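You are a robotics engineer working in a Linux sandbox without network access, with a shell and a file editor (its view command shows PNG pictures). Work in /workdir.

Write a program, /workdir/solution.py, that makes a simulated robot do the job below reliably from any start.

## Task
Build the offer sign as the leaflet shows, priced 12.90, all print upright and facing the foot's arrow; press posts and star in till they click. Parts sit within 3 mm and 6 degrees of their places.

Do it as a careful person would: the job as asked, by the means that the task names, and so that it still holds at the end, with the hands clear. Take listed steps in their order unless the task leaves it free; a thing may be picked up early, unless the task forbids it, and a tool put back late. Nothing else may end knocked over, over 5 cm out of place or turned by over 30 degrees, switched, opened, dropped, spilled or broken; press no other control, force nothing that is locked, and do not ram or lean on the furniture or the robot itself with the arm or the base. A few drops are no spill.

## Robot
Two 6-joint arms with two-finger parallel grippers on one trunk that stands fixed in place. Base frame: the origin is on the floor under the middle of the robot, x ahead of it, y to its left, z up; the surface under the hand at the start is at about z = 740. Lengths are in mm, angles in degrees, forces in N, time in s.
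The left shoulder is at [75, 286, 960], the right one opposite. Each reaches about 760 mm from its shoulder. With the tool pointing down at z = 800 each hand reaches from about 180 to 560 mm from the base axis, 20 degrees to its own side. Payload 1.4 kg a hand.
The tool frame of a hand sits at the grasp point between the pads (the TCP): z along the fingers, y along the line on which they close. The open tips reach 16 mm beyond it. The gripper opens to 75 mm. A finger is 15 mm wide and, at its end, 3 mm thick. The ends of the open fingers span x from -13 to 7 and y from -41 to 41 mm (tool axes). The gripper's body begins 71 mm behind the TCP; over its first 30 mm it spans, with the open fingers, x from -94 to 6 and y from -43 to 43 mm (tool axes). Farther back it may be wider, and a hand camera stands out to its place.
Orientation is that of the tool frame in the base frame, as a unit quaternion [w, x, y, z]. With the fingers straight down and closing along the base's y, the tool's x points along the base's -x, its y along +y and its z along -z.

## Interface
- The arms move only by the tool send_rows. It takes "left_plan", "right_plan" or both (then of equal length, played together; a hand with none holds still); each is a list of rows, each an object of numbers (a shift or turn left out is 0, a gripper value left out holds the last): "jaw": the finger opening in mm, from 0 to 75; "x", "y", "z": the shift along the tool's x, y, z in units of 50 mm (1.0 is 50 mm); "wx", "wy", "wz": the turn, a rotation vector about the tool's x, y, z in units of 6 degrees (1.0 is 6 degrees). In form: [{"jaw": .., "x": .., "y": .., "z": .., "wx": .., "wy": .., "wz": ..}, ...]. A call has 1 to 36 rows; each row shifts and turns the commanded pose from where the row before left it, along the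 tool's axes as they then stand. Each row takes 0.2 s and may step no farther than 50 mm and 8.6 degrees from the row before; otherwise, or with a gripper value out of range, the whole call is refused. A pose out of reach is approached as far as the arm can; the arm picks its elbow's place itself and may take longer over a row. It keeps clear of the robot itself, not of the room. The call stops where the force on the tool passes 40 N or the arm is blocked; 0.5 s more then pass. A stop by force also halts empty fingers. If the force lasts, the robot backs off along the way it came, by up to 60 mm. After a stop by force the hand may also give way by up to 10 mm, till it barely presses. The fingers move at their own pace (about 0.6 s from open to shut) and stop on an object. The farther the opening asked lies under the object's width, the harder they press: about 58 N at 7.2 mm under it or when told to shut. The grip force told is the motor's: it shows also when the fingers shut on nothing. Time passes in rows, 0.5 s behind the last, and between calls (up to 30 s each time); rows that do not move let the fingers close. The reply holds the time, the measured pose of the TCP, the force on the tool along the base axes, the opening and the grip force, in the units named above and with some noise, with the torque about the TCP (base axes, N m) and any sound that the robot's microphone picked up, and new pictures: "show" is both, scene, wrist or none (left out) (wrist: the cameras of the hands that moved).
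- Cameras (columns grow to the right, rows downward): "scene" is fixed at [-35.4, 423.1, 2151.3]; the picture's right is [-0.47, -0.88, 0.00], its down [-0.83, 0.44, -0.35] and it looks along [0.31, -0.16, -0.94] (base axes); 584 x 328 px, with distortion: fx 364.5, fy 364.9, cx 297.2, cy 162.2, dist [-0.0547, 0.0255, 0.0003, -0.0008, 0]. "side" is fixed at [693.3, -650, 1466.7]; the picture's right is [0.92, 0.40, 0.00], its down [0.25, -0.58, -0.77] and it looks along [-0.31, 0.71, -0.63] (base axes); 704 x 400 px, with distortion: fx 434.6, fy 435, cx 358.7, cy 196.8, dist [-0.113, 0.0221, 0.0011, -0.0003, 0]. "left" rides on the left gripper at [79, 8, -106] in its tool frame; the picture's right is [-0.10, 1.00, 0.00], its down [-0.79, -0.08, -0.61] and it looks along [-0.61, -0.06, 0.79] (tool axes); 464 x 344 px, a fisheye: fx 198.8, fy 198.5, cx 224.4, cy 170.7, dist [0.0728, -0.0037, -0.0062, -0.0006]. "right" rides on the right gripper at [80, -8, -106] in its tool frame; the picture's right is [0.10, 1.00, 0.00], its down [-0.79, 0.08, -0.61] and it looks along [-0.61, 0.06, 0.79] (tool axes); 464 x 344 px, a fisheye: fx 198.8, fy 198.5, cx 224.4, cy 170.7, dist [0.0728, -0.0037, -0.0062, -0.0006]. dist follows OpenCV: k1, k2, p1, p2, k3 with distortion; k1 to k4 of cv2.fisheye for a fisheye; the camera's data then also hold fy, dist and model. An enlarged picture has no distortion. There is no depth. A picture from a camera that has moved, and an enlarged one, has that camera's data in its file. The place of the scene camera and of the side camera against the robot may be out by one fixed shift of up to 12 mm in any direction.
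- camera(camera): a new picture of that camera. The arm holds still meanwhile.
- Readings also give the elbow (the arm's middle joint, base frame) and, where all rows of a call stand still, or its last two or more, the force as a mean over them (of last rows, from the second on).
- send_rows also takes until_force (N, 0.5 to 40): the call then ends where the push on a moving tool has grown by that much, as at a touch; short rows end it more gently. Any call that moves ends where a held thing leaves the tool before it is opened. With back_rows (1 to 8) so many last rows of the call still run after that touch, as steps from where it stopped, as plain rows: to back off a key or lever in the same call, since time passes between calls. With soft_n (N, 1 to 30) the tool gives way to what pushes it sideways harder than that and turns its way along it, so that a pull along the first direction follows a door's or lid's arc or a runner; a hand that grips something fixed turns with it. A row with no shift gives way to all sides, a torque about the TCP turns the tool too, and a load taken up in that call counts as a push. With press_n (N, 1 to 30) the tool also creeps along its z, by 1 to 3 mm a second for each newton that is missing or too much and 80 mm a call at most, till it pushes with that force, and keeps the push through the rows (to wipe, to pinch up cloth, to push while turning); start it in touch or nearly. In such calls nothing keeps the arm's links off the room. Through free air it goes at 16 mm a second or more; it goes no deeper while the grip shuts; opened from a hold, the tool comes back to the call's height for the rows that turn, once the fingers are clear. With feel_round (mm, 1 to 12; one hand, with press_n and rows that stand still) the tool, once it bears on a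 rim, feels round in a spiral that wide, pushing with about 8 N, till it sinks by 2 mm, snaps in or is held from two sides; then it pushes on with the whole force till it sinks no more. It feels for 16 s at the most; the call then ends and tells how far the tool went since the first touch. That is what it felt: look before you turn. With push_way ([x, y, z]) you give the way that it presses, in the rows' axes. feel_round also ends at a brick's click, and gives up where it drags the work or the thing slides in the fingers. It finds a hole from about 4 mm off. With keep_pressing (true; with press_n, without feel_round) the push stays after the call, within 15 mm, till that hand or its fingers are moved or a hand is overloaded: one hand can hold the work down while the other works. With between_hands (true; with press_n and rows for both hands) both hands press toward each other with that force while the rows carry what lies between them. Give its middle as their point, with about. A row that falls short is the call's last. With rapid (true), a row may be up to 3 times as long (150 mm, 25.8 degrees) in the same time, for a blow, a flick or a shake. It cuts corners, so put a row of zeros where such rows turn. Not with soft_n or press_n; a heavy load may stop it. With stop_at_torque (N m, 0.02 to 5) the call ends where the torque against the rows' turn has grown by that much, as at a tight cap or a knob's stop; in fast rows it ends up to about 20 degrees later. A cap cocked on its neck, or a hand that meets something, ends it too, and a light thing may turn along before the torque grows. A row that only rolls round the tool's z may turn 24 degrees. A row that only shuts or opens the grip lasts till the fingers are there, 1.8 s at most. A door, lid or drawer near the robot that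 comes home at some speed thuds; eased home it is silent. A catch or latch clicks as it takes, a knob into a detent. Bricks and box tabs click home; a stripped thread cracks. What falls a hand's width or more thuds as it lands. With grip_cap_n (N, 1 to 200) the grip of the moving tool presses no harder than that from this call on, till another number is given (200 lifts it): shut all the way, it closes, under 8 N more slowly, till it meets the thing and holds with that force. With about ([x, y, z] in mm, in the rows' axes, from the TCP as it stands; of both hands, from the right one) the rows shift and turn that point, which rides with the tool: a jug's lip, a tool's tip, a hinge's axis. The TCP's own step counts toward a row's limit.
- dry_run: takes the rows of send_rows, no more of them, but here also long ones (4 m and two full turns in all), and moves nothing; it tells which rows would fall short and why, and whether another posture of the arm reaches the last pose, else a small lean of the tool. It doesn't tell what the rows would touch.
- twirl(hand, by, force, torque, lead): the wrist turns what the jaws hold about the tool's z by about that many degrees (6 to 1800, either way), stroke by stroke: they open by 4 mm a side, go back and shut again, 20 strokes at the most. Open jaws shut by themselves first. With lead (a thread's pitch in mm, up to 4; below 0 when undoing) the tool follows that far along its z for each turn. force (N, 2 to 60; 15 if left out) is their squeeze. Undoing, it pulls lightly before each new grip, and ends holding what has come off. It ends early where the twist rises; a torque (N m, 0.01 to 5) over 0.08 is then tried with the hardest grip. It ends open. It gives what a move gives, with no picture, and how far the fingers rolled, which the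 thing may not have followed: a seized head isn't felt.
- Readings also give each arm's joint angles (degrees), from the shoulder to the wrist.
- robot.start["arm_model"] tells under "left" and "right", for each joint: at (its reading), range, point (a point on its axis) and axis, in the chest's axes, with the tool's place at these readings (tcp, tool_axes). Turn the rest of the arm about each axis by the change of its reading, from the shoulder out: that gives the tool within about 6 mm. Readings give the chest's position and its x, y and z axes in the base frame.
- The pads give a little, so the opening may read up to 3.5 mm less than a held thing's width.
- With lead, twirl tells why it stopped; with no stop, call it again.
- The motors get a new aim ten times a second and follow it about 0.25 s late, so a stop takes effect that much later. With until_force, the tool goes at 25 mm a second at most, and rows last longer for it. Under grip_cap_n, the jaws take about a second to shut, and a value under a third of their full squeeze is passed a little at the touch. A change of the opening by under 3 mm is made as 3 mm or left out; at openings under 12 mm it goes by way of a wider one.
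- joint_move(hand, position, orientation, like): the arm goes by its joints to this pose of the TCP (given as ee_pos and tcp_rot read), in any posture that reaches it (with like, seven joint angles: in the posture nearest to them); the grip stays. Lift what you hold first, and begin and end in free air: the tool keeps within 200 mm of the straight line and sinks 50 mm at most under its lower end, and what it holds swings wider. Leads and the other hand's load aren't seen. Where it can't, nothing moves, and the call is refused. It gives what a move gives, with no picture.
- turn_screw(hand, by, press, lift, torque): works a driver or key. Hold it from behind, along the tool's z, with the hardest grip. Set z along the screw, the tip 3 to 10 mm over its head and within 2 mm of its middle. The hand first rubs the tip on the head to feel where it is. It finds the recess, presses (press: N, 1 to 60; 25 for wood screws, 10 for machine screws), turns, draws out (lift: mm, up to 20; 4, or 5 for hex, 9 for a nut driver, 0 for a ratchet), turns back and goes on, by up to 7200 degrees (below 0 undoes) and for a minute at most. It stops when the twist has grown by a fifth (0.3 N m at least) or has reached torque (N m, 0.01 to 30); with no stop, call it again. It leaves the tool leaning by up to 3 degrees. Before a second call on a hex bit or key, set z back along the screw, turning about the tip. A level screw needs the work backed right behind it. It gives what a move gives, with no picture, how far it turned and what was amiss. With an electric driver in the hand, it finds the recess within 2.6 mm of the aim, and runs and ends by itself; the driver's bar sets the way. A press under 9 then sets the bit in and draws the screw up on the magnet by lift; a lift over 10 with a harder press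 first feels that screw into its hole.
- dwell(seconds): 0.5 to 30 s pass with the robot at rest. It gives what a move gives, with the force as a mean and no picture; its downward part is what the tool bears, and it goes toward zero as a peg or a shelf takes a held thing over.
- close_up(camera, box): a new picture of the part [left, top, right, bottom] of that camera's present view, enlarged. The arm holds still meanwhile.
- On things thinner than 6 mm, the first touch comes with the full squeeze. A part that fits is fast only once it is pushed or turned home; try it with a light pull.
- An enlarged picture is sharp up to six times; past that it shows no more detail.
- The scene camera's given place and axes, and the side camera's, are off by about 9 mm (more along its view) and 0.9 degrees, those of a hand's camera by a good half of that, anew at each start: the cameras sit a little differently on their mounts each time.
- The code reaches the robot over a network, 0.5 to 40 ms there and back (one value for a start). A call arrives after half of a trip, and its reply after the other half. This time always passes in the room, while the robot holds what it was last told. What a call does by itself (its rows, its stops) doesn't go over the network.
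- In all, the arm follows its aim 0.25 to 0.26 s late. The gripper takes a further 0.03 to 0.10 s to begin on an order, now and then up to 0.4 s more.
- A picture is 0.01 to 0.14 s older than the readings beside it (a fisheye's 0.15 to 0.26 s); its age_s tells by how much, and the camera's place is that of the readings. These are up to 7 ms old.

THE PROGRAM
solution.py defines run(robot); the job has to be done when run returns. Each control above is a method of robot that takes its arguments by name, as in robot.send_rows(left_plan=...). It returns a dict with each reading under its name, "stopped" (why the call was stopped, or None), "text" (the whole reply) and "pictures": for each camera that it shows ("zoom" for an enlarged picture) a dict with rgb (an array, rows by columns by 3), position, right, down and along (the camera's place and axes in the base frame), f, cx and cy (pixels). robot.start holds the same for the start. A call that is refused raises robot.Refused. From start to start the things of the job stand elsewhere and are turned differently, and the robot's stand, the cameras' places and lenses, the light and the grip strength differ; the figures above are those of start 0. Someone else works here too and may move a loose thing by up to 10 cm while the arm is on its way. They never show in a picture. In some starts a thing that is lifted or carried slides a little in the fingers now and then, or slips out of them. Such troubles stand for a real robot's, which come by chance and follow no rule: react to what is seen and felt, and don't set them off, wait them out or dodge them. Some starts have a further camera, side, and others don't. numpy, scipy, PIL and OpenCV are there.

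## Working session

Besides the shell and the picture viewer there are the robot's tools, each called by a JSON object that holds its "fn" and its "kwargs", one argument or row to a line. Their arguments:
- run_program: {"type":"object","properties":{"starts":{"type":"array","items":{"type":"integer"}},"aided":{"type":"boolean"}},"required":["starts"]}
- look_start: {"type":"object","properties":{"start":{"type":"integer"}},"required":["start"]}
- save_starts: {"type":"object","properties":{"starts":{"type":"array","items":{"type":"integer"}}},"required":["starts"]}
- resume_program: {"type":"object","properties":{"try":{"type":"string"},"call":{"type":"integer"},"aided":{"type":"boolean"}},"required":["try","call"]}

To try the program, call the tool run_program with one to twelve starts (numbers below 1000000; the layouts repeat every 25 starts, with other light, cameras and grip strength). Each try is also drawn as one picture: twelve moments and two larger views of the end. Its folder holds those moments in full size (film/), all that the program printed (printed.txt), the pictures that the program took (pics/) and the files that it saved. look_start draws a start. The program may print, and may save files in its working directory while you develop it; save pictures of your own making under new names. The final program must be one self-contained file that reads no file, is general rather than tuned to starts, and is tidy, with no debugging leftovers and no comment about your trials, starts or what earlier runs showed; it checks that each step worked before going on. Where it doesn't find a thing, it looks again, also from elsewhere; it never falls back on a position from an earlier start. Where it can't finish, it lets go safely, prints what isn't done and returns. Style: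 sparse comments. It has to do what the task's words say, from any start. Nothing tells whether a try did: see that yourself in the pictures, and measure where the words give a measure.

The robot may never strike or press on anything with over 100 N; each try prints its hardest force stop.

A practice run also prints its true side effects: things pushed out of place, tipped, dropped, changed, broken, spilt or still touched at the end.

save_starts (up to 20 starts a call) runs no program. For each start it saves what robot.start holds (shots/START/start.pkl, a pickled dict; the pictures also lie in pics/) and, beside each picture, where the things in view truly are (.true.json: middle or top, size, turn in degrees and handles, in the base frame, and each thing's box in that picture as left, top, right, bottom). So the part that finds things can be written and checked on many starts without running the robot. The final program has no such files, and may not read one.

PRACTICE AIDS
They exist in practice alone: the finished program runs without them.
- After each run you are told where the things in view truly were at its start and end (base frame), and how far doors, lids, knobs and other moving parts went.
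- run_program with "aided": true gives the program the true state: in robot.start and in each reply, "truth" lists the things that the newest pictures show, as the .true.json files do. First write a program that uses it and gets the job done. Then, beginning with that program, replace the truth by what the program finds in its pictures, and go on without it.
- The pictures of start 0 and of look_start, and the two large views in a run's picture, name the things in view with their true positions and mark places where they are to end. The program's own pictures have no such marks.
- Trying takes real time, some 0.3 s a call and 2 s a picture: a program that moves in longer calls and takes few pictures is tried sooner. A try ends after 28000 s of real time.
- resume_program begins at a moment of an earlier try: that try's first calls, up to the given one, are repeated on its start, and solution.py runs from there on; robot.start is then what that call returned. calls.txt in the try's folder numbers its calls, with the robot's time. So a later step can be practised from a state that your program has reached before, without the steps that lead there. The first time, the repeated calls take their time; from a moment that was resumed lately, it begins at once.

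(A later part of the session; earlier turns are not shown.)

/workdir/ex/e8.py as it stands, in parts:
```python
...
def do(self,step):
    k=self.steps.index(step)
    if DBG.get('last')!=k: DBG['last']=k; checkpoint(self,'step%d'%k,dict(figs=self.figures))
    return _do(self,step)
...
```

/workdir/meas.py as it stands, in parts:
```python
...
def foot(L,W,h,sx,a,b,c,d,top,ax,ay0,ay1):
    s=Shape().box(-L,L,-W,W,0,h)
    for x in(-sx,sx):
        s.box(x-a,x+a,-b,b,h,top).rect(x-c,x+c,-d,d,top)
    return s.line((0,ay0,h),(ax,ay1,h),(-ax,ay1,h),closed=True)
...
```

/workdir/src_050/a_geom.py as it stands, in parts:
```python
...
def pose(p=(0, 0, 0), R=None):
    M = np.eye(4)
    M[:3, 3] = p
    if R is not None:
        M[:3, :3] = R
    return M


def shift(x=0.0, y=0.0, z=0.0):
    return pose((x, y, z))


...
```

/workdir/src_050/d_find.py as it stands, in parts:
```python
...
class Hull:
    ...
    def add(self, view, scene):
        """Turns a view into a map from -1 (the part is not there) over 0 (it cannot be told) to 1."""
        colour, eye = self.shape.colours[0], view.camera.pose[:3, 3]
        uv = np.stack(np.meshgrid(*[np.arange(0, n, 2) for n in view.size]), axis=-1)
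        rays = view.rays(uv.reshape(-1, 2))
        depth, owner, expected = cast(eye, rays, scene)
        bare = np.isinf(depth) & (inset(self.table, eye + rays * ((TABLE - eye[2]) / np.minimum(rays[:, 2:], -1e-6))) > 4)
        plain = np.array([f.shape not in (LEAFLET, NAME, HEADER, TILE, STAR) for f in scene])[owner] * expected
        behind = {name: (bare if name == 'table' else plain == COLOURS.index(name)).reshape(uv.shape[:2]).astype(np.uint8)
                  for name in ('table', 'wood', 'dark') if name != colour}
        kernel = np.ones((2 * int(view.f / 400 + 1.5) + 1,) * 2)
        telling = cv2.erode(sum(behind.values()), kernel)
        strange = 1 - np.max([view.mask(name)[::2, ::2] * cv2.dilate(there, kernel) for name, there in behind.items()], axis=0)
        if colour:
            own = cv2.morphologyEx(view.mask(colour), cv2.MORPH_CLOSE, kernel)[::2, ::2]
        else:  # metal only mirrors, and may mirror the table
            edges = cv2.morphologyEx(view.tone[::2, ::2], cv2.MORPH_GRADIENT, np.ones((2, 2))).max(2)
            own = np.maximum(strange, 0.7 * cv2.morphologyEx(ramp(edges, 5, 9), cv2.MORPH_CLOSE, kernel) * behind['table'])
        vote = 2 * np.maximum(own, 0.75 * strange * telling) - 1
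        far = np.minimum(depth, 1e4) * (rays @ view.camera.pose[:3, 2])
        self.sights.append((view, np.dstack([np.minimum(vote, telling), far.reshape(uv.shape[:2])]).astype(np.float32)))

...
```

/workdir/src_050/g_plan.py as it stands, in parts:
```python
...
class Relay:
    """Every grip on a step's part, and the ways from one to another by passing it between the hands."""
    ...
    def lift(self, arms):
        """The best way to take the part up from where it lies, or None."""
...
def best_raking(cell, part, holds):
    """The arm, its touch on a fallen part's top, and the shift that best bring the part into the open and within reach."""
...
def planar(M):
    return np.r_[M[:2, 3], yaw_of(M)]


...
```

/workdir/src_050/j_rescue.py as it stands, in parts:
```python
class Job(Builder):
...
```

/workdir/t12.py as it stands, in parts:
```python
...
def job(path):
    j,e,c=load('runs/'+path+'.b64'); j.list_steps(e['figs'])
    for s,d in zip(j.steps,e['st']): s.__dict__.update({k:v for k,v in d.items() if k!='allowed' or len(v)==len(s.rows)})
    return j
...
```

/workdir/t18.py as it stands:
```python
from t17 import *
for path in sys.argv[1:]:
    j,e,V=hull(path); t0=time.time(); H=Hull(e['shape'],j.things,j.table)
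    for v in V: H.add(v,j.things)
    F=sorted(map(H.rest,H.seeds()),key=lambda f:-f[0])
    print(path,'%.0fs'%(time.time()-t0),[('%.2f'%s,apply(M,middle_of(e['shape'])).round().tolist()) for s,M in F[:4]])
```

```bash
cd /workdir && python3 mont.py v/m.png 3 0.75 runs/050_start104/o_15[012]_found_left.jpg runs/050_start104/o_16[789]_found_left.jpg; cat src/b_shapes.py | sed -n 60,172p
```

```text
    def __init__(self, name, local, shape=None, parent=None):
        self.name, self.local, self.shape, self.parent = name, local, shape, parent

    @property
    def pose(self):
        return self.local if self.parent is None else self.parent.pose @ self.local

    def chain(self):
        return [self] + (self.parent.chain() if self.parent else [])

    def attach(self, parent):
        self.local = self.pose if parent is None else inv(parent.pose) @ self.pose
        self.parent = parent


SOCKET_X, SOCKET_TOP, SOCKET_FLOOR = 106.0, 34.0, 12.0
POST_TOP, PIN_TOP = 185.0, 197.0
POCKETS, POCKET_TOP = (-66.4, -24.1, 24.1, 66.4), 22.0
STAR_MIDDLE = 47.0


def foot_shape():
    s = Shape().box(-129.6, 129.6, -44.8, 44.8, 0, 11.4, 'dark')
    for x in (-SOCKET_X, SOCKET_X):
        s.box(x - 17.9, x + 17.9, -14.95, 14.95, 12, SOCKET_TOP, 'dark').rect(x - 12.35, x + 12.35, -9.4, 9.4, SOCKET_TOP)
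    s.spot('dark', span(120, 8), (-35, 0, 35), [10]).spot('yellow', (-7, 7), (-25, -30), [10]).rim(142, 57, 10)
    arrow = [(0, -42.7), (26, -19.7), (-26, -19.7)]
    return s.solid([(x, y, z) for x, y in arrow for z in (11, 11.6)], 'yellow').line(*[(x, y, 11.6) for x, y in arrow], closed=True)


def post_shape():
    s = Shape().block(-5.8, 5.8, -3, 3, 0, POST_TOP).block(-12, 12, -9, 9, 0, 22).rect(-12, 12, -9, 9, 0).rect(-12, 12, -9, 9, 22)
    for y in (-1, 1):
        s.block(-12, 12, 3 * y, 9 * y, 0, POST_TOP).rect(-12, 12, 4.55 * y, 9 * y, POST_TOP)
        for x in (-12, 12):
            s.line((x, 9 * y, 0), (x, 9 * y, POST_TOP)).line((x, 3 * y, 22), (x, 3 * y, POST_TOP - 10))
    return s.block(-3.5, 3.5, -3.5, 3.5, POST_TOP, PIN_TOP - 1).spot('white', [0], (-6, 6), [182])


def cassette_shape():
    s = Shape().box(-92, 92, -9, 9, 0, POCKET_TOP, 'dark').box(-4.2, 4.2, -4, 4, POCKET_TOP, 36.5, 'dark', bottom=False)
    for x in (-1, 1):
        s.box(87.4 * x, 99.5 * x, -2.5, 2.5, 0, 76, 'dark')
    for x in POCKETS:
        s.rect(x - 19.65, x + 19.65, -3, 3, POCKET_TOP)
    return s.spot('dark', span(90, 10), [0], [20]).spot('dark', (-93, 93), [0], (40, 50, 70)).rim(114, 23, 10)


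def rail_shape():
    s = Shape().box(-120, 120, -11, 11, 0, 18, 'dark').rect(-15.5, 15.5, -3.1, 3.1, 18)
    s.spot('dark', span(114, 12), (-5, 5), [10]).rim(132, 22, 10)
    return s.ring(SOCKET_X, 0, 18, 4.7).ring(-SOCKET_X, 0, 18, 4.7)


def star_shape():
    def point(k):
        r = 26 if k % 2 else 34
        return r * np.sin(k * np.pi / 12), STAR_MIDDLE + r * np.cos(k * np.pi / 12)

    s = Shape().block(-15, 15, -2.5, 2.5, 0, STAR_MIDDLE, 'orange').bound(-32, 32, -2.5, 2.5, 20, 80)
    for corners in [range(1, 24, 2)] + [(k - 1, k, k + 1) for k in range(0, 24, 2)]:
        s.solid([(x, y, z) for x, z in map(point, corners) for y in (-2.5, 2.5)], 'orange')
    outline = [point(k) for k in range(-10, 11)] + [(15, 17), (15, 0), (-15, 0), (-15, 17)]
    for y in (-2.5, 2.5):
        s.line(*[(x, y, z) for x, z in outline[:-4]]).line(*[(x, y, z) for x, z in outline[-4:]])
    return s.spot('orange', (-20, 0, 20), [0], (32, 62))


def plate_shape(length, height, colour):
    s = Shape().box(-length / 2, length / 2, -2.5, 2.5, 0, height, colour)
    return s if colour == 'white' else s.spot(colour, span(length / 2 - 8, 2 + length // 30), [0], [height - 10])


def block_shape(length, width, height):
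    s = Shape().box(-length / 2, length / 2, -width / 2, width / 2, 0, height, 'wood')
    s.spot('wood', span(length / 2 - 8, 7), span(width / 2 - 8, 4), [height])
    return s.rim(length / 2 + 14, width / 2 + 14, 10)


def leaflet_shape():
    face = [(-210, 0, 0), (210, 0, 0), (210, 148, 257), (-210, 148, 257)]
    s = Shape().solid(face + [(x, y + 1, z) for x, y, z in face], 'white').line(*face, closed=True)
    s.solid([(x, y, z) for x in (-210, 210) for y, z in ((1, 0), (149, 255), (265, 0))])
    for z in range(0, 257, 32):
        s.bound(-210, 210, 0.577 * z, 260, 0, min(z + 32, 257))
    for z in (10, 100, 180, 240):
        s.spot('white', (-200, 200) if z > 10 else span(200, 8), [0.577 * z], [z])
    s.spot('dark', (60, 100, 150, 180), [23], [40]).spot('table', span(200, 9), [-15], [0])
    return s.spot('table', (-225, 225), (0, 30), [0])


def finger_shape(side):
    """In the tool's axes, with the pad at y = 0."""
    def points(*P):
        return [(x, y * side, z) for x, y, z in P]

    a, b, c, d = (5, 0, 16), (5, 2.8, 16), (-7.3, 0, 16), (-7.3, 2.8, 16)
    kink, outer, inner, bend = (5, 7.3, -10.1), (5.5, 23.6, -50), (5, 3.2, -50), (5, 0, -10.1)
    heel, fin = (-25.9, 0, -10.1), (-45.4, 2.2, -25)
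    s = Shape().solid(points(a, b, c, d, kink, bend, heel, (-25.9, 6.3, -10.1)), 'dark')
    s.solid(points(kink, bend, heel, (-25.9, 6.3, -10.1), fin, outer, inner, (-45.4, 4.2, -50), (-45.4, 21.6, -50)), 'dark')
    return s.line(*points(outer, kink, b, a, bend)).line(*points(a, c, heel, fin)).line(*points(b, d, c))


FOOT, POST, CASSETTE, RAIL, STAR = foot_shape(), post_shape(), cassette_shape(), rail_shape(), star_shape()
NAME, HEADER, TILE = plate_shape(199, 42, 'white'), plate_shape(199, 42, 'red'), plate_shape(38, 64, 'yellow')
POST_BLOCK, SLAT_BLOCK, TILE_BLOCK = block_shape(150, 70, 34), block_shape(230, 150, 20), block_shape(210, 105, 22)
LEAFLET = leaflet_shape()
FINGERS = finger_shape(1), finger_shape(-1)
PALM = Shape().block(-60, 16, -62, 62, -95, -52, 'dark').block(-75, 0, -38, 38, -180, -95, 'dark')
LIMBS = (Shape().block(-45, 45, -45, 45, -45, 305), Shape().block(-100, -5, -42, 42, -20, 285),
         Shape().block(-88, 45, -42, 42, -15, 112))
```

View /workdir/v/m.png

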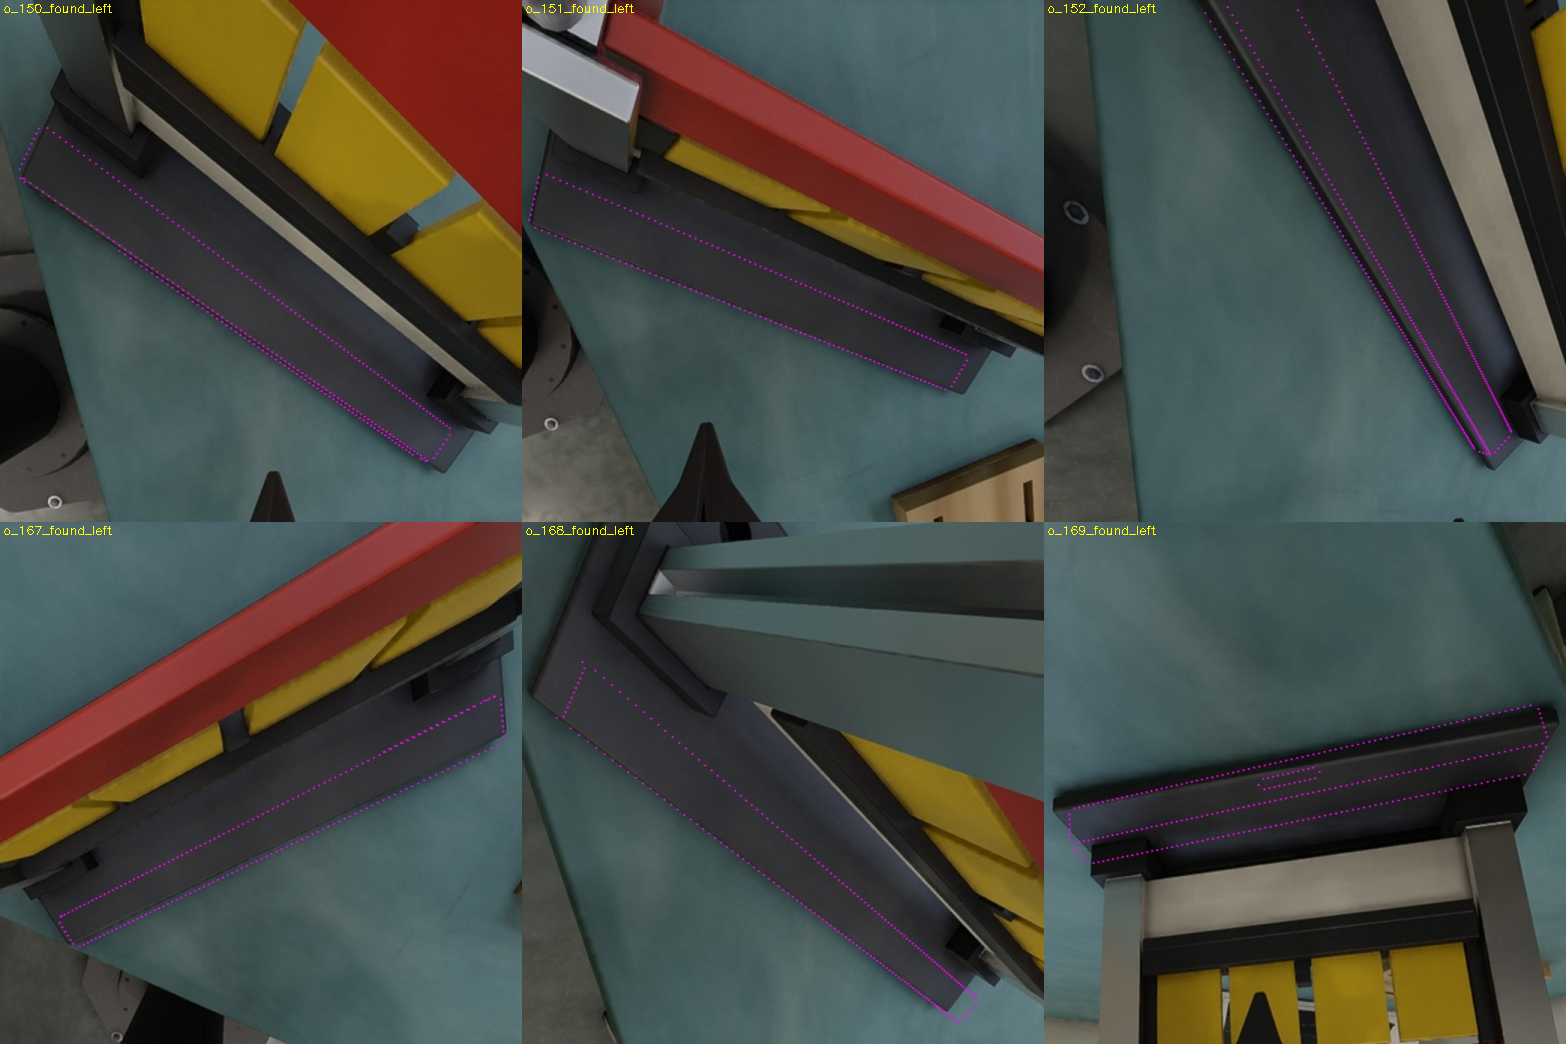

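```bash
cd /workdir && python3 t18.py '050_start104/ck_*hull01' '050_start104/ck_*hull03' '050_start104/ck_*hull07'; sed -i "s/for name in ('table', 'wood', 'dark') if name != colour}/for name in ('table', 'wood', 'dark', 'yellow') if name != colour}/" src/d_find.py; python3 t18.py '050_start104/ck_*hull01' '050_start104/ck_*hull03' '050_start104/ck_*hull07'; cat ck.py
```

```text
050_start104/ck_*hull01 3s [('-0.02', [360.0, 46.0, 761.0]), ('-0.32', [614.0, 591.0, 752.0]), ('-0.50', [393.0, -222.0, 752.0]), ('-0.54', [724.0, -324.0, 752.0])]
050_start104/ck_*hull03 3s [('-0.02', [369.0, 54.0, 761.0]), ('-0.32', [628.0, 551.0, 751.0]), ('-0.35', [250.0, -322.0, 753.0]), ('-0.37', [250.0, -94.0, 860.0])]
050_start104/ck_*hull07 3s [('-0.02', [371.0, 52.0, 761.0]), ('-0.33', [616.0, 591.0, 749.0]), ('-0.34', [250.0, -183.0, 764.0]), ('-0.48', [698.0, -272.0, 751.0])]
050_start104/ck_*hull01 3s [('-0.02', [393.0, 89.0, 761.0]), ('-0.02', [360.0, 46.0, 761.0]), ('-0.32', [614.0, 591.0, 752.0]), ('-0.50', [393.0, -222.0, 752.0])]
050_start104/ck_*hull03 3s [('-0.02', [398.0, 96.0, 762.0]), ('-0.02', [369.0, 54.0, 761.0]), ('-0.32', [628.0, 552.0, 751.0]), ('-0.37', [250.0, -94.0, 860.0])]
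050_start104/ck_*hull07 3s [('-0.02', [371.0, 52.0, 761.0]), ('-0.33', [616.0, 591.0, 749.0]), ('-0.34', [250.0, -183.0, 764.0]), ('-0.48', [698.0, -272.0, 751.0])]
from dev import *
import io,base64,zlib,types
def load(path):
    G={k:v for k,v in globals().items()}; G.update(robot=None,F0=FINGERS[0],F1=FINGERS[1],L0=LIMBS[0],L1=LIMBS[1],L2=LIMBS[2])
    class U(pickle.Unpickler):
        def persistent_load(s,k): return np.zeros([int(v) for v in k.split()[1:]]+[3],np.uint8) if k.startswith('rgb ') else G[k]
    return U(io.BytesIO(zlib.decompress(base64.b64decode(open(glob.glob(path)[-1]).read())))).load()
```

View /workdir/runs/050_start104/h_03_far.jpg

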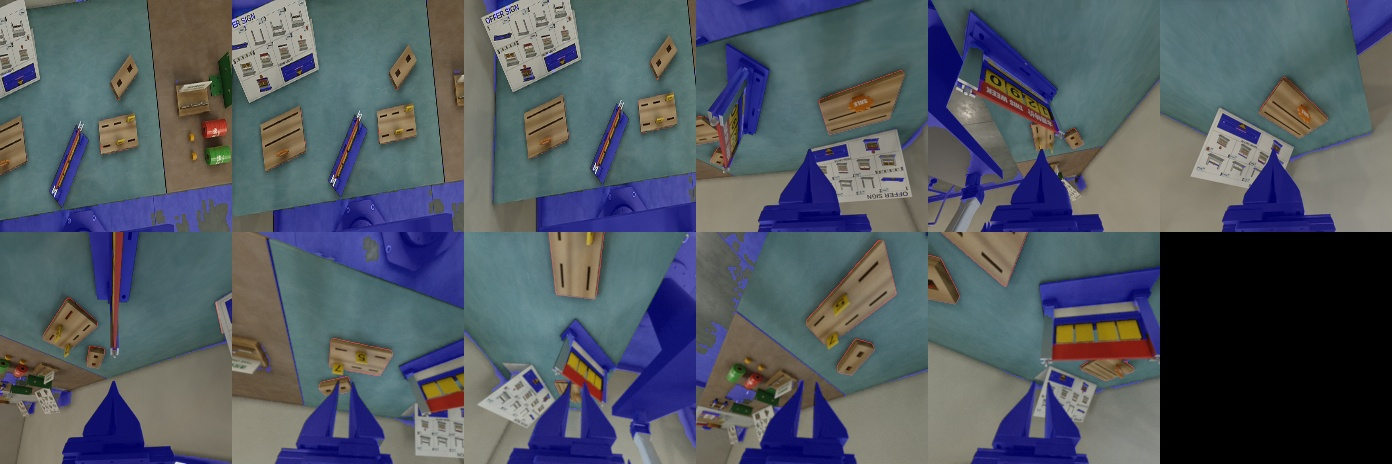

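```bash
cd /workdir && grep -n "^def \|^class " src/g_plan.py; sed -n '/^def touches/,/^class Outlook/p;' src/g_plan.py | head -5; awk '/^def best_push|^def best_raking|^def fingertip|^def pressings/{p=1} /^class Outlook/{p=0} p' src/g_plan.py; cat t19.py
```

```text
8:def grips(xs, zs, pitches, yaws=(0, 180)):
13:def edge_grips(xs, z):
18:def width_in(grip, size):
22:def slant(G):
27:def turns(shape, *vectors):
31:class Kind(NamedTuple):
72:def pinches(shape, grip):
79:def leaned(kind, corner, height, aside=1.0, lean=1.0):
85:def ease(degrees):
90:def leeway(gap):
95:def backed(G, distance, along_fingers):
99:def clear_of(thing, G, least, along_fingers):
105:def hidden(M, kind, G, things):
113:class Way(NamedTuple):
124:class Step:
225:class Relay:
304:def tips_on(spot, *lean):
308:def best_push(cell, part):
325:def best_raking(cell, part, holds):
364:class Handle(NamedTuple):
373:def handles(cell, foot, posts):
385:def footprint(shape):
392:def ground(things, table, overhang):
399:def ground_gaps(poses, shape, distances):
404:def flats(places):
410:def planar(M):
414:def effort(a, b):
418:def slide(*places):
427:def sliding_strain(arm, q, F, onward):
435:def best_stroke(cell, path, handles, things):
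451:def can_slide(cell, path, handles, things):
460:class Floor:
493:def want(merit, enough):
497:class Outlook:
def best_push(cell, part):
    """The arm and its touch that best press down the higher end of a part between the posts, or None."""
    high, top = np.sign((inv(cell.foot.pose) @ part.pose)[2, 0]), 2 * part.shape.boxes[0][0][2]
    leans = np.array(list(itertools.product((15, 30, 45, 60), (75, 90, 105, 255, 270, 285), range(-30, 46, 15), range(-30, 31, 10))))
    touches, options = np.array([tips_on((high * x, 0, top), *lean) for x, *lean in leans]), []
    for arm in cell.arms:
        q = arm.posture(np.stack([shift(z=z) @ part.pose @ touches for z in (0, 40)], axis=1))
        merit = ease(room(q).min(1)) + leans[:, 0] / 15 - np.abs(leans[:, 2:]).sum(1) / 15
        ks = np.flatnonzero(np.isfinite(merit))
        for k in ks[np.argsort(-merit[ks])[:400]]:
            gap = cell.clearance(arm, q[k], 0, things=cell.without(part), alone=True).min()
            options.append((merit[k] + 2 * leeway(gap / 2), arm, touches[k]))
    merit, *best = max(options, key=lambda option: option[0], default=(-np.inf,))
    log('== push', merit, best and (best[0].side, delta(tips_on((0, 0, top), 90), best[1])))
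    return best if np.isfinite(merit) else None


def best_raking(cell, part, holds):
    """The arm, its touch on a fallen part's top, and the shift that best bring the part into the open and within reach."""
    things, body, count = cell.without(part), apply(part.pose, filling(part.shape) + middle_of(part.shape)), 16000
    moves = many(lambda length, yaw: length * turn(z=yaw)[:3, 0], (30, 55, 85, 120, 160), range(0, 360, 15))
    gap = look_up(ground(things + [STAND], cell.table, -10), body + many(lambda t: t * moves[:, None], np.linspace(0, 1, 9)))
    gap = np.minimum(gap, 45).min(-1) + np.minimum(gap, 0).mean(-1)
    takes = np.array([G for G in laid(part.shape, part.pose) @ holds if G[2, 2] < -0.8])
    takes = many(lambda move: shift(*move) @ takes, moves)
    reach = np.min([np.linalg.norm((body.mean(0) + moves - arm.base[:3, 3])[:, :2], axis=1) for arm in cell.arms], axis=0)
    gain = gap[-1] + 3 * np.max([np.minimum(room(arm.posture(takes)), 10).max(1) for arm in cell.arms], axis=0)
    gain -= 0.2 * np.maximum(reach - 480, 0) + 0.05 * np.linalg.norm(moves, axis=1)
    gain[np.any(gap < np.minimum(gap[0], 6) - 3, axis=0)] = -np.inf
    above = body.mean(0) + 5000 * EZ
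    rays = (body[:, None] + around((0, 0, 0), 3) - above).reshape(-1, 3) / 5000
    tops = above[2] - np.minimum(cast(above, rays, [part])[0], 1e4).reshape(len(body), -1) * -rays[::6, 2:]
    spots = np.c_[body[:, :2], tops.max(1)][(tops.min(1) > TABLE) & (np.ptp(tops, axis=1) < 7) | (np.arange(len(body)) == body[:, 2].argmax())]
    spots, k = cell.rng.choice(spots, count), cell.rng.choice(np.argsort(-gain)[:40], count)
    leans = cell.rng.uniform((0, -45, -45), (360, 48, 45), (count, 3))
    G = np.array([tips_on(spot, *lean) for spot, lean in zip(spots, leans)])
    path, options = np.repeat(G[:, None], 7, axis=1), []
    path[..., :3, 3] += np.array([0, 0, 0.25, 0.5, 0.75, 1, 1])[:, None] * moves[k, None] + np.outer([40, 3, 3, 3, 3, 3, 40], EZ)
    for arm in cell.arms:
        q = arm.posture(path)
        merit = gain[k] / 3 + ease(room(q).min(1)) - np.abs(leans[:, 1:]).sum(1) / 15 - np.linalg.norm(spots - body.mean(0), axis=1) / 10
        options += [(merit[n] + leeway(cell.clearance(arm, q[n], 0, things=things, alone=True).min()), arm, n)
                    for n in np.argsort(-merit)[:60]]
    merit, arm, n = max(options, key=lambda option: option[0])
    if not np.isfinite(merit):
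        raise Trouble(f'no hand can get at the {part.name}')
    log('== rake', arm.side, merit, moves[k[n]], leans[n], gain[k[n]], spots[n] - body.mean(0))
    return arm, inv(part.pose) @ G[n], moves[k[n]]


# ---------------------------------------------------------------- sliding the foot to where both arms can work on it

SLIDING_FORCE = 11.5
SOLE = np.array(list(itertools.product(span(105, 5), span(30, 3), [0])))


class Handle(NamedTuple):
    thing: Frame
    grip: np.ndarray  # in that thing's axes
    on_foot: np.ndarray
    width: float
    sideways: bool
    worth: float


def handles(cell, foot, posts):
    """The grips by which the foot can be slid: on an empty socket, or low on one of these fast posts."""
    found, sign = [], cell.family(foot)[1:]
    for grip, roll in itertools.product(grips((-SOCKET_X, SOCKET_X), [22.5], (-12, 0, 12, 24, 35, 45, 53), (0, 90, 180, 270)), (0, -9, 9)):
        rolled = turn(*roll * cross(grip[:3, 1], EZ), about=apply(grip, PAD)) @ grip
        found.append(Handle(foot, rolled, rolled, width_in(grip, (36, 30, 0)), False, 0.2 if roll else 1 + 0.1 * min(0.95, -grip[2, 2])))
    for post, grip in itertools.product(posts, grips([0], (55, 75), (45, 58, 70), (0, 90, 180, 270))):
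        found.append(Handle(post, grip, inv(foot.pose) @ post.pose @ grip, width_in(grip, POST_KIND.size), True, 0.3))
    return [h for h in found if hand_gaps(np.array([backed(foot.pose @ h.on_foot, back, h.sideways) for back in (0, 20, 40)]),
                                          h.width + SPARE, sign).min() > 2]


def footprint(shape):
    half = shape.boxes[0][1]
    x, y = np.meshgrid(span(half[0], 2 + int(half[0] / 8)), span(half[1], 2 + int(half[1] / 8)))
    edge = (np.abs(x) == half[0]) | (np.abs(y) == half[1]) | (half[1] > 20) & (np.abs(x) % 40 < 8)
    return np.c_[x[edge], y[edge], np.zeros(edge.sum())]


def ground(things, table, overhang):
    """A map of the table that tells how far off the nearest of these things is, or the edge and an overhang."""
    P = np.c_[GRID.reshape(-1, 2), np.full(GRID[..., 0].size, TABLE + 9)]
    distances = [box_gap(P, t.pose, t.shape.boxes[:1]) for t in things if t.parent is None]
    return np.min(distances + [inset(table, P) + overhang], axis=0).reshape(GRID.shape[:2])


def ground_gaps(poses, shape, distances):
    """The room round a thing that lies in each of these poses."""
    return look_up(distances, spread(poses, footprint(shape))).min(-1)


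def flats(places):
    poses = spin(2, places[:, 2])
    poses[:, :2, 3], poses[:, 2, 3] = places[:, :2], TABLE
    return poses


def planar(M):
    return np.r_[M[:2, 3], yaw_of(M)]


def effort(a, b):
    return np.hypot(np.linalg.norm((a - b)[..., :2], axis=-1), 2.0 * wrap(a - b)[..., 2])


def slide(*places):
    """Poses along straight stretches between places on the table."""
    path = [places[0]]
    for goal in places[1:]:
        d = np.r_[(goal - path[-1])[:2], wrap(goal[2] - path[-1][2])]
        path += list(path[-1] + d * np.linspace(0, 1, int(effort(goal, path[-1]) / 8) + 2)[1:, None])
    return flats(np.array(path))


def sliding_strain(arm, q, F, onward):
    """The joints' lead that overcomes the foot's friction on its way from one pose to the next."""
    P = apply(F, SOLE)
    v = apply(onward, SOLE) - P
    forces = SLIDING_FORCE * v / (np.linalg.norm(v, axis=1)[:, None] + 1e-6) / len(P)
    return arm.strain(forces.sum(0), F[:3, 3], cross(P - F[:3, 3], forces).sum(0) / 1000, q)


def best_stroke(cell, path, handles, things):
    """The arm and handle that take the foot farthest along a path, and how far."""
    best = (0, None, None, 0)
    for arm, handle in itertools.product([arm for arm in cell.arms if not arm.held], handles):
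        q = arm.posture(np.r_[[backed(path[0] @ handle.on_foot, 40, handle.sideways)], path @ handle.on_foot])
        count, q = np.argmin(np.r_[room(q[1:]) > np.minimum(np.arange(len(path)), 3), False]) * (room(q[0]) > -4), q[1:]
        if count > 1 and count * handle.worth > best[0]:
            aims = q[:count - 1] + [sliding_strain(arm, *a) for a in zip(q[:count - 1], path, path[1:])]
            gap = cell.clearance(arm, q[:count], handle.width + 20, things=things, alone=True)
            free = (room(aims) > -5) & (arm.stand_gap(aims) > 0)
            count = np.argmin(np.r_[np.r_[True, free] & (gap > 6), False])
            if count > 1 and count * handle.worth > best[0]:
                best = (count * handle.worth, arm, handle, count)
    return best[1:]


def can_slide(cell, path, handles, things):
    for _ in range(5):
        count = best_stroke(cell, path, handles, things)[2]
        if count == len(path) or count < 4:
            return count == len(path)
        path = path[count - 2:]
    return False


class Floor:
    """The places that the foot can be slid to, the first being where it is, and the way to each."""

    def __init__(self, cell, handles, things):
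        start = planar(cell.foot.pose)
        self.distances = ground(things + [STAND], cell.table, 50)
        places = np.r_[[start], list(itertools.product(np.arange(260, 790, 17.5), np.arange(-300, 320, 17.5), range(0, 360, 10)))]
        gap = ground_gaps(flats(places), FOOT, self.distances)
        clear = gap > np.minimum(gap[0] - 4 + effort(places, start) / 16, 15)
        places, gap = places[clear], gap[clear]
        feet = flats(places)
        holds = sum(room(arm.posture(feet @ h.on_foot)) > 6 for arm in cell.arms if not arm.held for h in handles if h.worth > 0.25)
        toll = 1 + np.maximum(40 - gap, 0) / 20 + 3 / (holds + 0.1)
        tree = KDTree(np.c_[places[:, :2], feet[:, :2, 0] * 2 / DEG])
        graph = tree.sparse_distance_matrix(tree, 33, output_type='coo_matrix')
        graph.data *= toll[graph.col]
        self.places, self.gap = places, gap
        self.length, self.previous = dijkstra(graph.tocsr(), indices=0, return_predecessors=True)

    def path(self, goal):
        nodes, corners = [goal], [0]
        while nodes[0]:
            nodes.insert(0, self.previous[nodes[0]])
        while len(nodes) > 1:
            for k in range(len(nodes) - 1, 0, -1):
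                gap = ground_gaps(slide(*self.places[[nodes[0], nodes[k]]]), FOOT, self.distances)
                if gap.min() > min(self.gap[nodes[:k + 1]].min() - 3, 25):
                    break
            nodes = nodes[k:]
            corners.append(nodes[0])
        return slide(*self.places[corners])


def want(merit, enough):
    return np.clip(enough - merit, 0, 60) ** 2 / 6


from t12 import *
import dev
j=job('039_start6/ck_*hull02'); j.things=[t for t in j.things]
S=sys.modules[Job.__module__].__dict__ if Job.__module__ in sys.modules else Job.do.__globals__
Job.do.__globals__['log']=lambda *a: print(*a)
st=j.steps[2]; print(st.part.pose.round(1)); t0=time.time(); best_raking(j,st.part,np.r_[st.kind.grips,st.kind.spare]); print(time.time()-t0)
rng=np.random.default_rng(1)
for k in (0,3,4,9,10):
    st=j.steps[k]; p=st.part; par,loc=p.parent,p.local
    for x,y in ((700,-60),(300,200)):
        p.parent=None; p.local=laid(p.shape,flat(x,y,rng.uniform(0,360))@turn(x=90))
        try: print(p.name,x,y,end=' '); best_raking(j,p,np.r_[st.kind.grips,st.kind.spare])
        except Trouble as e: print(e)
    p.parent,p.local=par,loc
```

```bash
cd /workdir && cat t12.py | head -20; cat > t21.py <<'E'
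from t12 import *
Job.do.__globals__['log']=lambda *a: print(*a)
for path in ['050_start104/ck_*hull01']+['049_start%d/ck_*step9'%s for s in (75,76,77,78,79,80)]:
  j=job(path); st=j.steps[9]; p=st.part
  if p not in j.things: j.things=j.things+[p]
  print(path,planar(j.foot.pose))
  for y in (-27,27):
    p.parent=None; p.local=j.foot.pose@shift(0,y,12)
    t0=time.time()
    r=Relay(j,st); w=r.lift(j.arms); print(' y',y,'lift',w and (w.arm.side,w.merit),end=' ')
    try: best_raking(j,p,r.holds)
    except Trouble as e: print(e)
E
python3 t21.py
```

```text
from ck import *
from mock import show
def job(path):
    j,e,c=load('runs/'+path+'.b64'); j.list_steps(e['figs'])
    for s,d in zip(j.steps,e['st']): s.__dict__.update({k:v for k,v in d.items() if k!='allowed' or len(v)==len(s.rows)})
    return j
if __name__=='__main__':
  for p in sys.argv[1:]:
    j=job(p); print(p,planar(j.foot.pose),j.walls.local[:2,3],[a.offsets().round(1) for a in j.arms],[(a.root.local-a.base)[:3,3].round() for a in j.arms])
    O=Outlook(j,[])
    O.total(O.exact,j.foot.pose[None],np.zeros(1))
    for st in O.steps:
        off,things,_=O.offers(st)
        print('  ',show(j,st,st.best(j,j.foot.pose,*O.offers(st))),{a.side[0]:(int(np.isfinite(t).sum()),round(float(t.max()),1),round(float(st.merits(a,t,j.foot.pose[None]).max()),1),round(float(st.merits(a,0*np.nan_to_num(t,neginf=0)+12,j.foot.pose[None]).max()),1)) for a,(t,_) in off.items()})
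050_start104/ck_*hull01 [381.17  65.44 139.62]
 y -27 lift None no hand can get at the top rail
 y 27 lift None no hand can get at the top rail
049_start75/ck_*step9 [ 327.86   55.15 -151.04]
 y -27 lift None no hand can get at the top rail
 y 27 lift None == rake right 25.90865802729544 [160.   0.   0.] [48.38 39.4  24.04] 59.722706749357826 [ -4.89 -12.05  12.  ]
049_start76/ck_*step9 [389.96  15.02 103.9 ]
 y -27 lift None no hand can get at the top rail
 y 27 lift None == rake left 25.758162375597017 [-42.5  -73.61   0.  ] [263.36  -3.76  18.97] 51.12999209853132 [-10.37   7.86  12.  ]
049_start77/ck_*step9 [352.32  49.56  89.9 ]
 y -27 lift None no hand can get at the top rail
 y 27 lift None no hand can get at the top rail
049_start78/ck_*step9 [365.19  81.78 -79.68]
 y -27 lift None no hand can get at the top rail
 y 27 lift None no hand can get at the top rail
049_start79/ck_*step9 [401.44  73.39 177.39]
 y -27 lift None == rake left 30.000060361596066 [42.5  73.61  0.  ] [356.42  -9.23 -29.96] 70.75 [-10.48  -7.71  12.  ]
 y 27 lift None == rake right 30.65727317799929 [ 42.5  -73.61   0.  ] [356.89   8.49  24.83] 67.94562911987305 [-10.48  -7.71  12.  ]
049_start80/ck_*step9 [351.3   74.81  -4.67]
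 y -27 lift None == rake right 30.199488448725127 [ 22.  -82.1   0. ] [338.88  -1.07  18.08] 70.75 [-39.09  -3.85  12.  ]
 y 27 lift None no hand can get at the top rail
```

```bash
cd /workdir && grep -h -B1 -E "\] found " runs/04[4-9]*/log.txt runs/050*/log.txt | grep -E "found" | paste - - | sed 's/\[[0-9]* [0-9]*s\]//g; s/  */ /g' | cut -c1-170; grep -n "def hand_gaps" -A14 src/*.py; grep -n "^def leeway" -A3 src/g_plan.py
```

```text
 fit#67 found d8.1 post 53/18	 found 0.63 0.53 [585.9 -4.9 758.6] up [-10. 0.1 -0.1] true [[574.0, 6.0, 752.0]]
 fit#149 found d0.9 tile 64/61	 found 0.86 0.64 [ 475.5 -280.1 743. ] up [ -0. -10. 0.1] true [[463.0, -274.0, 742.0]]
 fit#231 found d3.0 top 64/25	 found 0.52 0.64 [374. 296.7 770.8] up [ -0.1 -10. 0. ] true [[363.0, 298.0, 771.0]]
 fit#78 found d0.9 names 63/57	 found 0.84 0.63 [532.9 296.4 763.8] up [ 0.1 -10. -0.6] true [[533.0, 300.0, 762.0]]
 fit#203 found d3.8 star 63/63	 found 0.46 0.63 [400.2 45.6 791.7] up [-0. -1.6 9.9] true [[397.0, 52.0, 792.0]]
 fit#220 found d3.4 star 46/43	 found 0.38 0.46 [400.5 46.1 792.8] up [-0.1 -1.7 9.9] true [[397.0, 52.0, 792.0]]
 fit#237 found d2.2 star 68/68	 found 0.49 0.68 [400.2 45.9 792. ] up [-0. -1.7 9.9] true [[397.0, 52.0, 792.0]]
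 fit#254 found d1.5 star 16/16	 found 0.35 0.16 [400.3 52.2 791.1] up [-1.9 1.6 9.7] true [[397.0, 52.0, 792.0]]
 fit#260 found d0.0 	 found -0.02 0.00 [881.8 578.6 761.4] up [7.4 6.5 1.8] true []
 fit#277 found d3.3 star 59/59	 found 0.43 0.59 [400. 46.2 792.3] up [0.1 1.6 9.9] true [[397.0, 52.0, 792.0]]
 fit#294 found d1.0 star 60/60	 found 0.46 0.60 [400.2 46.4 792.8] up [-0. -1.7 9.9] true [[397.0, 52.0, 792.0]]
 fit#268 found d0.8 heads 61/52	 found 0.64 0.61 [495.2 186.1 760.8] up [ 0.1 0.1 10. ] true [[499.0, 190.0, 761.0]]
 fit#74 found d0.8 names 91/90	 found 0.80 0.91 [414.6 56.4 773.1] up [-0. 0. 10.] true [[424.0, 58.0, 773.0]]
 fit#181 found d1.2 top 64/35	 found 0.84 0.64 [497.8 -80.5 750.7] up [-0. 2.1 -9.8] true [[509.0, -80.0, 751.0]]
 fit#200 found d5.6 top 78/77	 found 0.81 0.78 [503.5 -83. 750.9] up [ -0. -10. 0.1] true [[514.0, -82.0, 751.0]]
 fit#73 found d3.8 names 69/50	 found 0.86 0.69 [496.1 66.1 752.1] up [1. 9.9 0.4] true [[496.0, 68.0, 753.0]]
 fit#117 found d1.1 pricc 72/70	 found 0.13 0.72 [455.9 73.7 789.5] up [-0. -0.1 10. ] true [[456.0, 76.0, 790.0]]
 fit#132 found d0.3 pricc 66/64	 found 0.68 0.66 [516.5 52.2 777.7] up [-0.1 -0.1 10. ] true [[518.0, 55.0, 778.0]]
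 fit#89 found d3.1 pricc 57/46	 found 0.86 0.57 [374.7 373.2 748.7] up [-0. 10. -0.2] true [[379.0, 372.0, 749.0]]
 fit#177 found d1.3 heads 73/60	 found 0.68 0.73 [567.5 265. 761.2] up [ 0.1 -0.1 10. ] true [[575.0, 266.0, 761.0]]
 fit#217 found d2.0 star 30/30	 found 0.52 0.30 [282. 174.6 781.1] up [ -0.6 -0. -10. ] true [[284.0, 170.0, 771.0]]
 fit#223 found d0.7 star 3/3	 found -0.26 0.03 [892.5 602.6 746.7] up [-2.1 9.8 0.3] true []
 fit#228 found d1.4 star 5/5	 found -0.28 0.05 [893.4 601.5 749. ] up [1.2 9.8 1.7] true []
 fit#244 found d3.5 star 24/24	 found 0.52 0.24 [282.4 174. 780.9] up [ 0.5 0.1 -10. ] true [[284.0, 170.0, 771.0]]
 fit#249 found d0.0 	 found -0.00 0.00 [922.5 613.8 742.5] up [ -0. -10. -0.] true []
 fit#252 found d0.0 	 found -0.00 0.00 [895.8 607.5 742.5] up [ -0. -10. -0.] true []
 fit#267 found d2.1 star 29/29	 found 0.56 0.29 [282.2 174.4 781. ] up [ -0.6 -0. -10. ] true [[284.0, 170.0, 771.0]]
 fit#271 found d0.0 	 found -0.00 0.00 [896.8 616.2 742.5] up [ -0. -10. 0.] true []
 fit#286 found d2.0 star 26/26	 found 0.53 0.26 [282.4 174.6 781.2] up [ 0.5 0. -10. ] true [[284.0, 170.0, 771.0]]
 fit#291 found d0.0 	 found -0.00 0.00 [908.5 602.9 742.5] up [ -0. -10. -0.] true []
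 fit#294 found d0.0 	 found -0.00 0.00 [910.9 610.9 742.5] up [ -0. -10. -0.] true []
 fit#309 found d1.6 star 29/29	 found 0.54 0.29 [282.4 174.3 781. ] up [ -0.6 -0.1 -10. ] true [[284.0, 170.0, 771.0]]
 fit#326 found d1.4 star 23/23	 found 0.55 0.23 [282.5 174.1 780.1] up [ -0.5 -0.1 -10. ] true [[284.0, 170.0, 771.0]]
 fit#330 found d1.3 star 8/8	 found -0.10 0.08 [904.9 602.8 749.6] up [-2.3 9.7 0.5] true []
 fit#117 found d2.7 tile 66/63	 found 0.45 0.66 [375.3 12.5 754. ] up [ 0.2 -10. 0.1] true [[375.0, 17.0, 754.0]]
 fit#134 found d2.7 tile 67/67	 found 0.41 0.67 [375.6 12.8 753.8] up [ 0. -10. -0.] true [[375.0, 17.0, 754.0]]
 fit#149 found d3.3 tile 66/66	 found 0.79 0.66 [373.5 -12.1 750.3] up [ 2.6 -9.6 -0.5] true [[374.0, -8.0, 750.0]]
 fit#223 found d1.3 top 68/44	 found 0.81 0.68 [497.3 204.6 748.7] up [ 0. -0.2 10. ] true [[496.0, 209.0, 749.0]]
 fit#15 found d6.5 post 78/34	 found 0.73 0.78 [587.4 -3.6 753. ] up [-10. -0.1 -0. ] true [[574.0, 6.0, 752.0]]
 fit#157 found d4.1 top 71/71	 found 0.78 0.71 [541.4 472.2 747.9] up [-0.1 0.1 10. ] true [[541.0, 480.0, 749.0]]
 fit#49 found d3.3 post 74/61	 found 0.80 0.74 [368.5 -28.3 758.4] up [ 0.5 -9.9 -0.9] true [[377.0, -25.0, 758.0]]
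 fit#86 found d1.1 names 58/56	 found 0.76 0.58 [272.8 221.8 742. ] up [ -0.1 -10. -0.2] true [[276.0, 224.0, 742.0]]
 fit#211 found d2.2 star 47/47	 found 0.54 0.47 [392.5 266.1 791.3] up [9.5 1.4 2.6] true [[395.0, 270.0, 788.0]]
 fit#233 found d2.5 star 46/44	 found 0.60 0.46 [473.5 226.8 761.9] up [ 0. -10. 0.2] true [[477.0, 228.0, 763.0]]
 fit#39 found d2.8 top 61/56	 found 0.70 0.61 [374.8 -58.7 757.3] up [ 0.4 -1.9 9.8] true [[372.0, -57.0, 756.0]]
 fit#65 found d1.5 top 50/45	 found 0.76 0.50 [354.9 -67.3 750.7] up [ 0.1 0.1 10. ] true [[350.0, -66.0, 749.0]]
 fit#92 found d2.7 pricc 70/59	 found 0.63 0.70 [382.4 342.9 791.1] up [-1.3 1.7 9.8] true [[382.0, 341.0, 792.0]]
 fit#136 found d9.5 tile 55/55	 found 0.58 0.55 [394.4 25. 754.5] up [ -0.1 -10. 0.6] true [[389.0, 24.0, 754.0]]
 fit#151 found d1.9 tile 71/59	 found 0.62 0.71 [410.3 39.3 751.7] up [-0.3 -9.5 3.1] true [[405.0, 38.0, 752.0]]
 fit#175 found d1.8 tile 64/56	 found 0.62 0.64 [410.8 39.1 752.7] up [-0.3 -9.5 3.2] true [[405.0, 38.0, 752.0]]
 fit#194 found d1.2 tile 65/56	 found 0.60 0.65 [410.2 39.2 751.5] up [-0.3 -9.5 3.1] true [[405.0, 38.0, 752.0]]
 fit#209 found d1.5 tile 71/70	 found 0.62 0.71 [427.9 43.5 747.8] up [ 0.1 -9.8 2.2] true [[422.0, 42.0, 749.0]]
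 fit#55 found d5.6 post 77/30	 found 0.70 0.77 [656.6 149.5 752.8] up [10. 0.2 0. ] true [[669.0, 148.0, 752.0]]
 fit#70 found d2.0 post 68/50	 found 0.87 0.68 [613.4 161.5 747.5] up [-0.7 10. 0.1] true [[626.0, 162.0, 749.0]]
 fit#89 found d3.4 post 71/58	 found 0.86 0.71 [597.7 147.4 744.4] up [-0.5 10. -0.1] true [[609.0, 147.0, 749.0]]
 fit#194 found d0.9 heads 66/66	 found 0.78 0.66 [591.9 319.9 759.5] up [-1.8 -9.8 0. ] true [[605.0, 319.0, 760.0]]
 fit#150 found d7.3 top 39/35	 found -0.04 0.39 [359.9 51.5 751.8] up [ 0. 0.2 -10. ] true [[401.0, 84.0, 761.0]]
 fit#167 found d4.1 top 29/28	 found -0.03 0.29 [363.5 45. 758.1] up [ 0.5 10. 0.2] true [[401.0, 84.0, 761.0]]
 fit#173 found d5.7 top 32/26	 found -0.03 0.32 [369.6 44.4 748.4] up [ 0.1 0.4 -10. ] true [[401.0, 84.0, 761.0]]
 fit#179 found d6.2 top 33/33	 found -0.03 0.33 [358.1 52.8 747.8] up [ 0.3 0.3 -10. ] true [[401.0, 84.0, 761.0]]
 fit#196 found d5.3 top 30/30	 found -0.03 0.30 [367.2 46.2 749.6] up [ -0.1 0.4 -10. ] true [[401.0, 84.0, 761.0]]
 fit#202 found d5.7 top 37/33	 found -0.03 0.37 [363.3 50.7 749.1] up [ 0.1 -0.4 -10. ] true [[401.0, 84.0, 761.0]]
 fit#208 found d5.4 top 26/26	 found -0.03 0.26 [358.7 51.8 752.4] up [ 0.4 -10. 0.3] true [[401.0, 84.0, 761.0]]
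 fit#225 found d6.4 top 31/31	 found -0.03 0.31 [362. 51.4 747.5] up [ -0.1 -0.4 -10. ] true [[401.0, 84.0, 761.0]]
 fit#231 found d6.8 top 32/32	 found -0.04 0.32 [360.8 49.6 748.2] up [ 0.1 10. -0.6] true [[401.0, 84.0, 761.0]]
 fit#237 found d4.6 top 25/25	 found -0.03 0.25 [364.6 49.4 756.9] up [ 0.2 -0.1 -10. ] true [[401.0, 84.0, 761.0]]
 fit#254 found d6.7 top 30/30	 found -0.03 0.30 [364.4 49.4 747.1] up [ -0.2 -0.3 -10. ] true [[401.0, 84.0, 761.0]]
 fit#260 found d6.1 top 35/35	 found -0.03 0.35 [359.8 52.9 747.5] up [ 0.3 0.3 -10. ] true [[401.0, 84.0, 761.0]]
 fit#266 found d4.2 top 33/25	 found -0.05 0.33 [334.6 74.1 758.6] up [ -0.1 -0.6 -10. ] true []
 fit#283 found d6.3 top 38/38	 found -0.03 0.38 [356.9 51.4 764.8] up [ 0.2 10. -0.5] true [[401.0, 84.0, 761.0]]
 fit#289 found d6.2 top 29/29	 found -0.03 0.29 [360.1 53.3 751.3] up [ 0.7 -0.4 -10. ] true [[401.0, 84.0, 761.0]]
 fit#92 found d1.4 tile 69/47	 found 0.71 0.69 [ 308. -219.8 779.6] up [10. -0.1 -0. ] true [[307.0, -181.0, 780.0], [320.0, -218.0, 781.0], [288.0, -249.0, 780.0]]
 fit#158 found d1.7 tile 82/79	 found 0.89 0.82 [ 408.6 -108.4 742.4] up [ 0. -10. 0.] true [[419.0, -106.0, 742.0]]
 fit#50 found d1.9 post 69/49	 found 0.78 0.69 [470.3 -86.3 760.7] up [ -0.1 -10. 0.1] true [[479.0, -78.0, 761.0]]
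 fit#175 found d2.0 heads 68/67	 found 0.86 0.68 [562.7 213.6 763.2] up [ -0.2 -10. 0.1] true [[573.0, 220.0, 762.0]]
 fit#62 found d2.6 post 68/57	 found 0.84 0.68 [338. -9.4 758.3] up [ 0.8 -9.9 -0.9] true [[341.0, -11.0, 758.0]]
 fit#97 found d1.1 names 73/72	 found 0.92 0.73 [460.5 117.2 742.5] up [-0.1 10. 0.1] true [[466.0, 115.0, 742.0]]
 fit#87 found d0.6 pricc 71/58	 found 0.64 0.71 [465.9 195.6 792.8] up [-1.8 -1. 9.8] true [[469.0, 203.0, 795.0]]
 fit#171 found d2.3 top 76/76	 found 0.85 0.76 [440.7 158.5 748.6] up [ 0. -0.4 10. ] true [[445.0, 166.0, 749.0]]
 fit#115 found d0.5 tile 71/64	 found 0.81 0.71 [363.1 -23.1 742.4] up [ -0. -10. -0.] true [[361.0, -25.0, 742.0]]
 fit#130 found d0.4 tile 68/50	 found 0.86 0.68 [376.7 -83.6 743. ] up [ 0. -10. 0.2] true [[375.0, -85.0, 742.0]]
 fit#199 found d4.1 star 39/37	 found 0.69 0.39 [423.2 107.3 752.1] up [-1.1 9.7 2. ] true [[422.0, 105.0, 752.0]]
 fit#68 found d0.9 names 64/53	 found 0.92 0.64 [408.8 133.7 741.7] up [-0. 10. 0.2] true [[408.0, 137.0, 742.0]]
 fit#83 found d1.3 names 60/58	 found 0.91 0.60 [375.2 121.2 742.1] up [ -0. -10. -0.5] true [[374.0, 125.0, 742.0]]
 fit#98 found d0.7 names 63/52	 found 0.92 0.63 [417.9 128.4 742.4] up [-0. 10. 0.] true [[416.0, 133.0, 742.0]]
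 fit#113 found d1.1 names 50/47	 found 0.90 0.50 [464.1 127. 742.2] up [-0. 10. 0.1] true [[463.0, 131.0, 742.0]]
 fit#131 found d1.0 names 82/82	 found 0.90 0.82 [507.2 137.8 742.2] up [-0. 10. 0.] true [[506.0, 142.0, 742.0]]
 fit#237 found d0.8 top 59/47	 found 0.72 0.59 [535. -46.9 749.8] up [ -0. -0. -10.] true [[535.0, -41.0, 749.0]]
 fit#122 found d2.8 post 68/39	 found 0.56 0.68 [ 475.7 -407.1 773.3] up [ 9.7 -1.4 2. ] true [[479.0, -409.0, 773.0]]
 fit#182 found d0.3 pricc 62/42	 found 0.77 0.62 [375.6 326.2 777.8] up [ 0. -0.1 10. ] true [[376.0, 324.0, 778.0]]
 fit#224 found d1.2 tile 53/48	 found 0.79 0.53 [337.3 -30.4 744.2] up [ 0.2 -10. 0.3] true [[339.0, -33.0, 742.0]]
 fit#243 found d0.9 tile 72/62	 found 0.78 0.72 [337.5 -31.1 743.4] up [ -0.2 -10. 0.2] true [[339.0, -33.0, 742.0]]
 fit#262 found d0.8 tile 63/61	 found 0.78 0.63 [336.8 -31.1 743.6] up [ 0.2 -10. 0.1] true [[339.0, -33.0, 742.0]]
 fit#281 found d0.7 tile 74/74	 found 0.77 0.74 [337.4 -31.1 743.2] up [ 0. -10. 0.1] true [[339.0, -33.0, 742.0]]
 fit#296 found d0.5 tile 68/60	 found 0.83 0.68 [309.6 -58. 743.3] up [ 0.2 -10. 0.1] true [[311.0, -61.0, 742.0]]
src/f_cell.py:64:def hand_gaps(poses, opening, things, least=0):
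src/f_cell.py-65-    balls = hand_beads(opening)
src/f_cell.py-66-    balls = balls[balls[:, 3] > least]
src/f_cell.py-67-    return gaps(spread(poses, balls), balls[:, 3], things, 15)
src/f_cell.py-68-
src/f_cell.py-69-
src/f_cell.py-70-def apart(P, r, Q, s):
src/f_cell.py-71-    """For each set of balls, the least gap to any of the other sets."""
src/f_cell.py-72-    mine, theirs = [(radii > 7) | (np.arange(len(radii)) % 6 == 0) for radii in (r, s)]
src/f_cell.py-73-    between = cdist(P[:, mine].reshape(-1, 3), Q[:, theirs].reshape(-1, 3)) - np.tile(s[theirs], len(Q))
src/f_cell.py-74-    return (between.min(1).reshape(len(P), -1) - r[mine]).min(1) - 12
src/f_cell.py-75-
src/f_cell.py-76-
src/f_cell.py-77-STAND = Frame('stand', np.eye(4), Shape().block(-130, 164, -500, 500, 600, 861).block(-130, 125, -400, 400, 861, 895)
src/f_cell.py-78-              .block(-200, 10, -70, 70, 895, 1800))
90:def leeway(gap):
91-    """The worth of a gap round the hand."""
92-    return np.where(gap < 1, -np.inf, np.minimum(gap, 10) / 2 - np.maximum(4 - gap, 0))
93-
```

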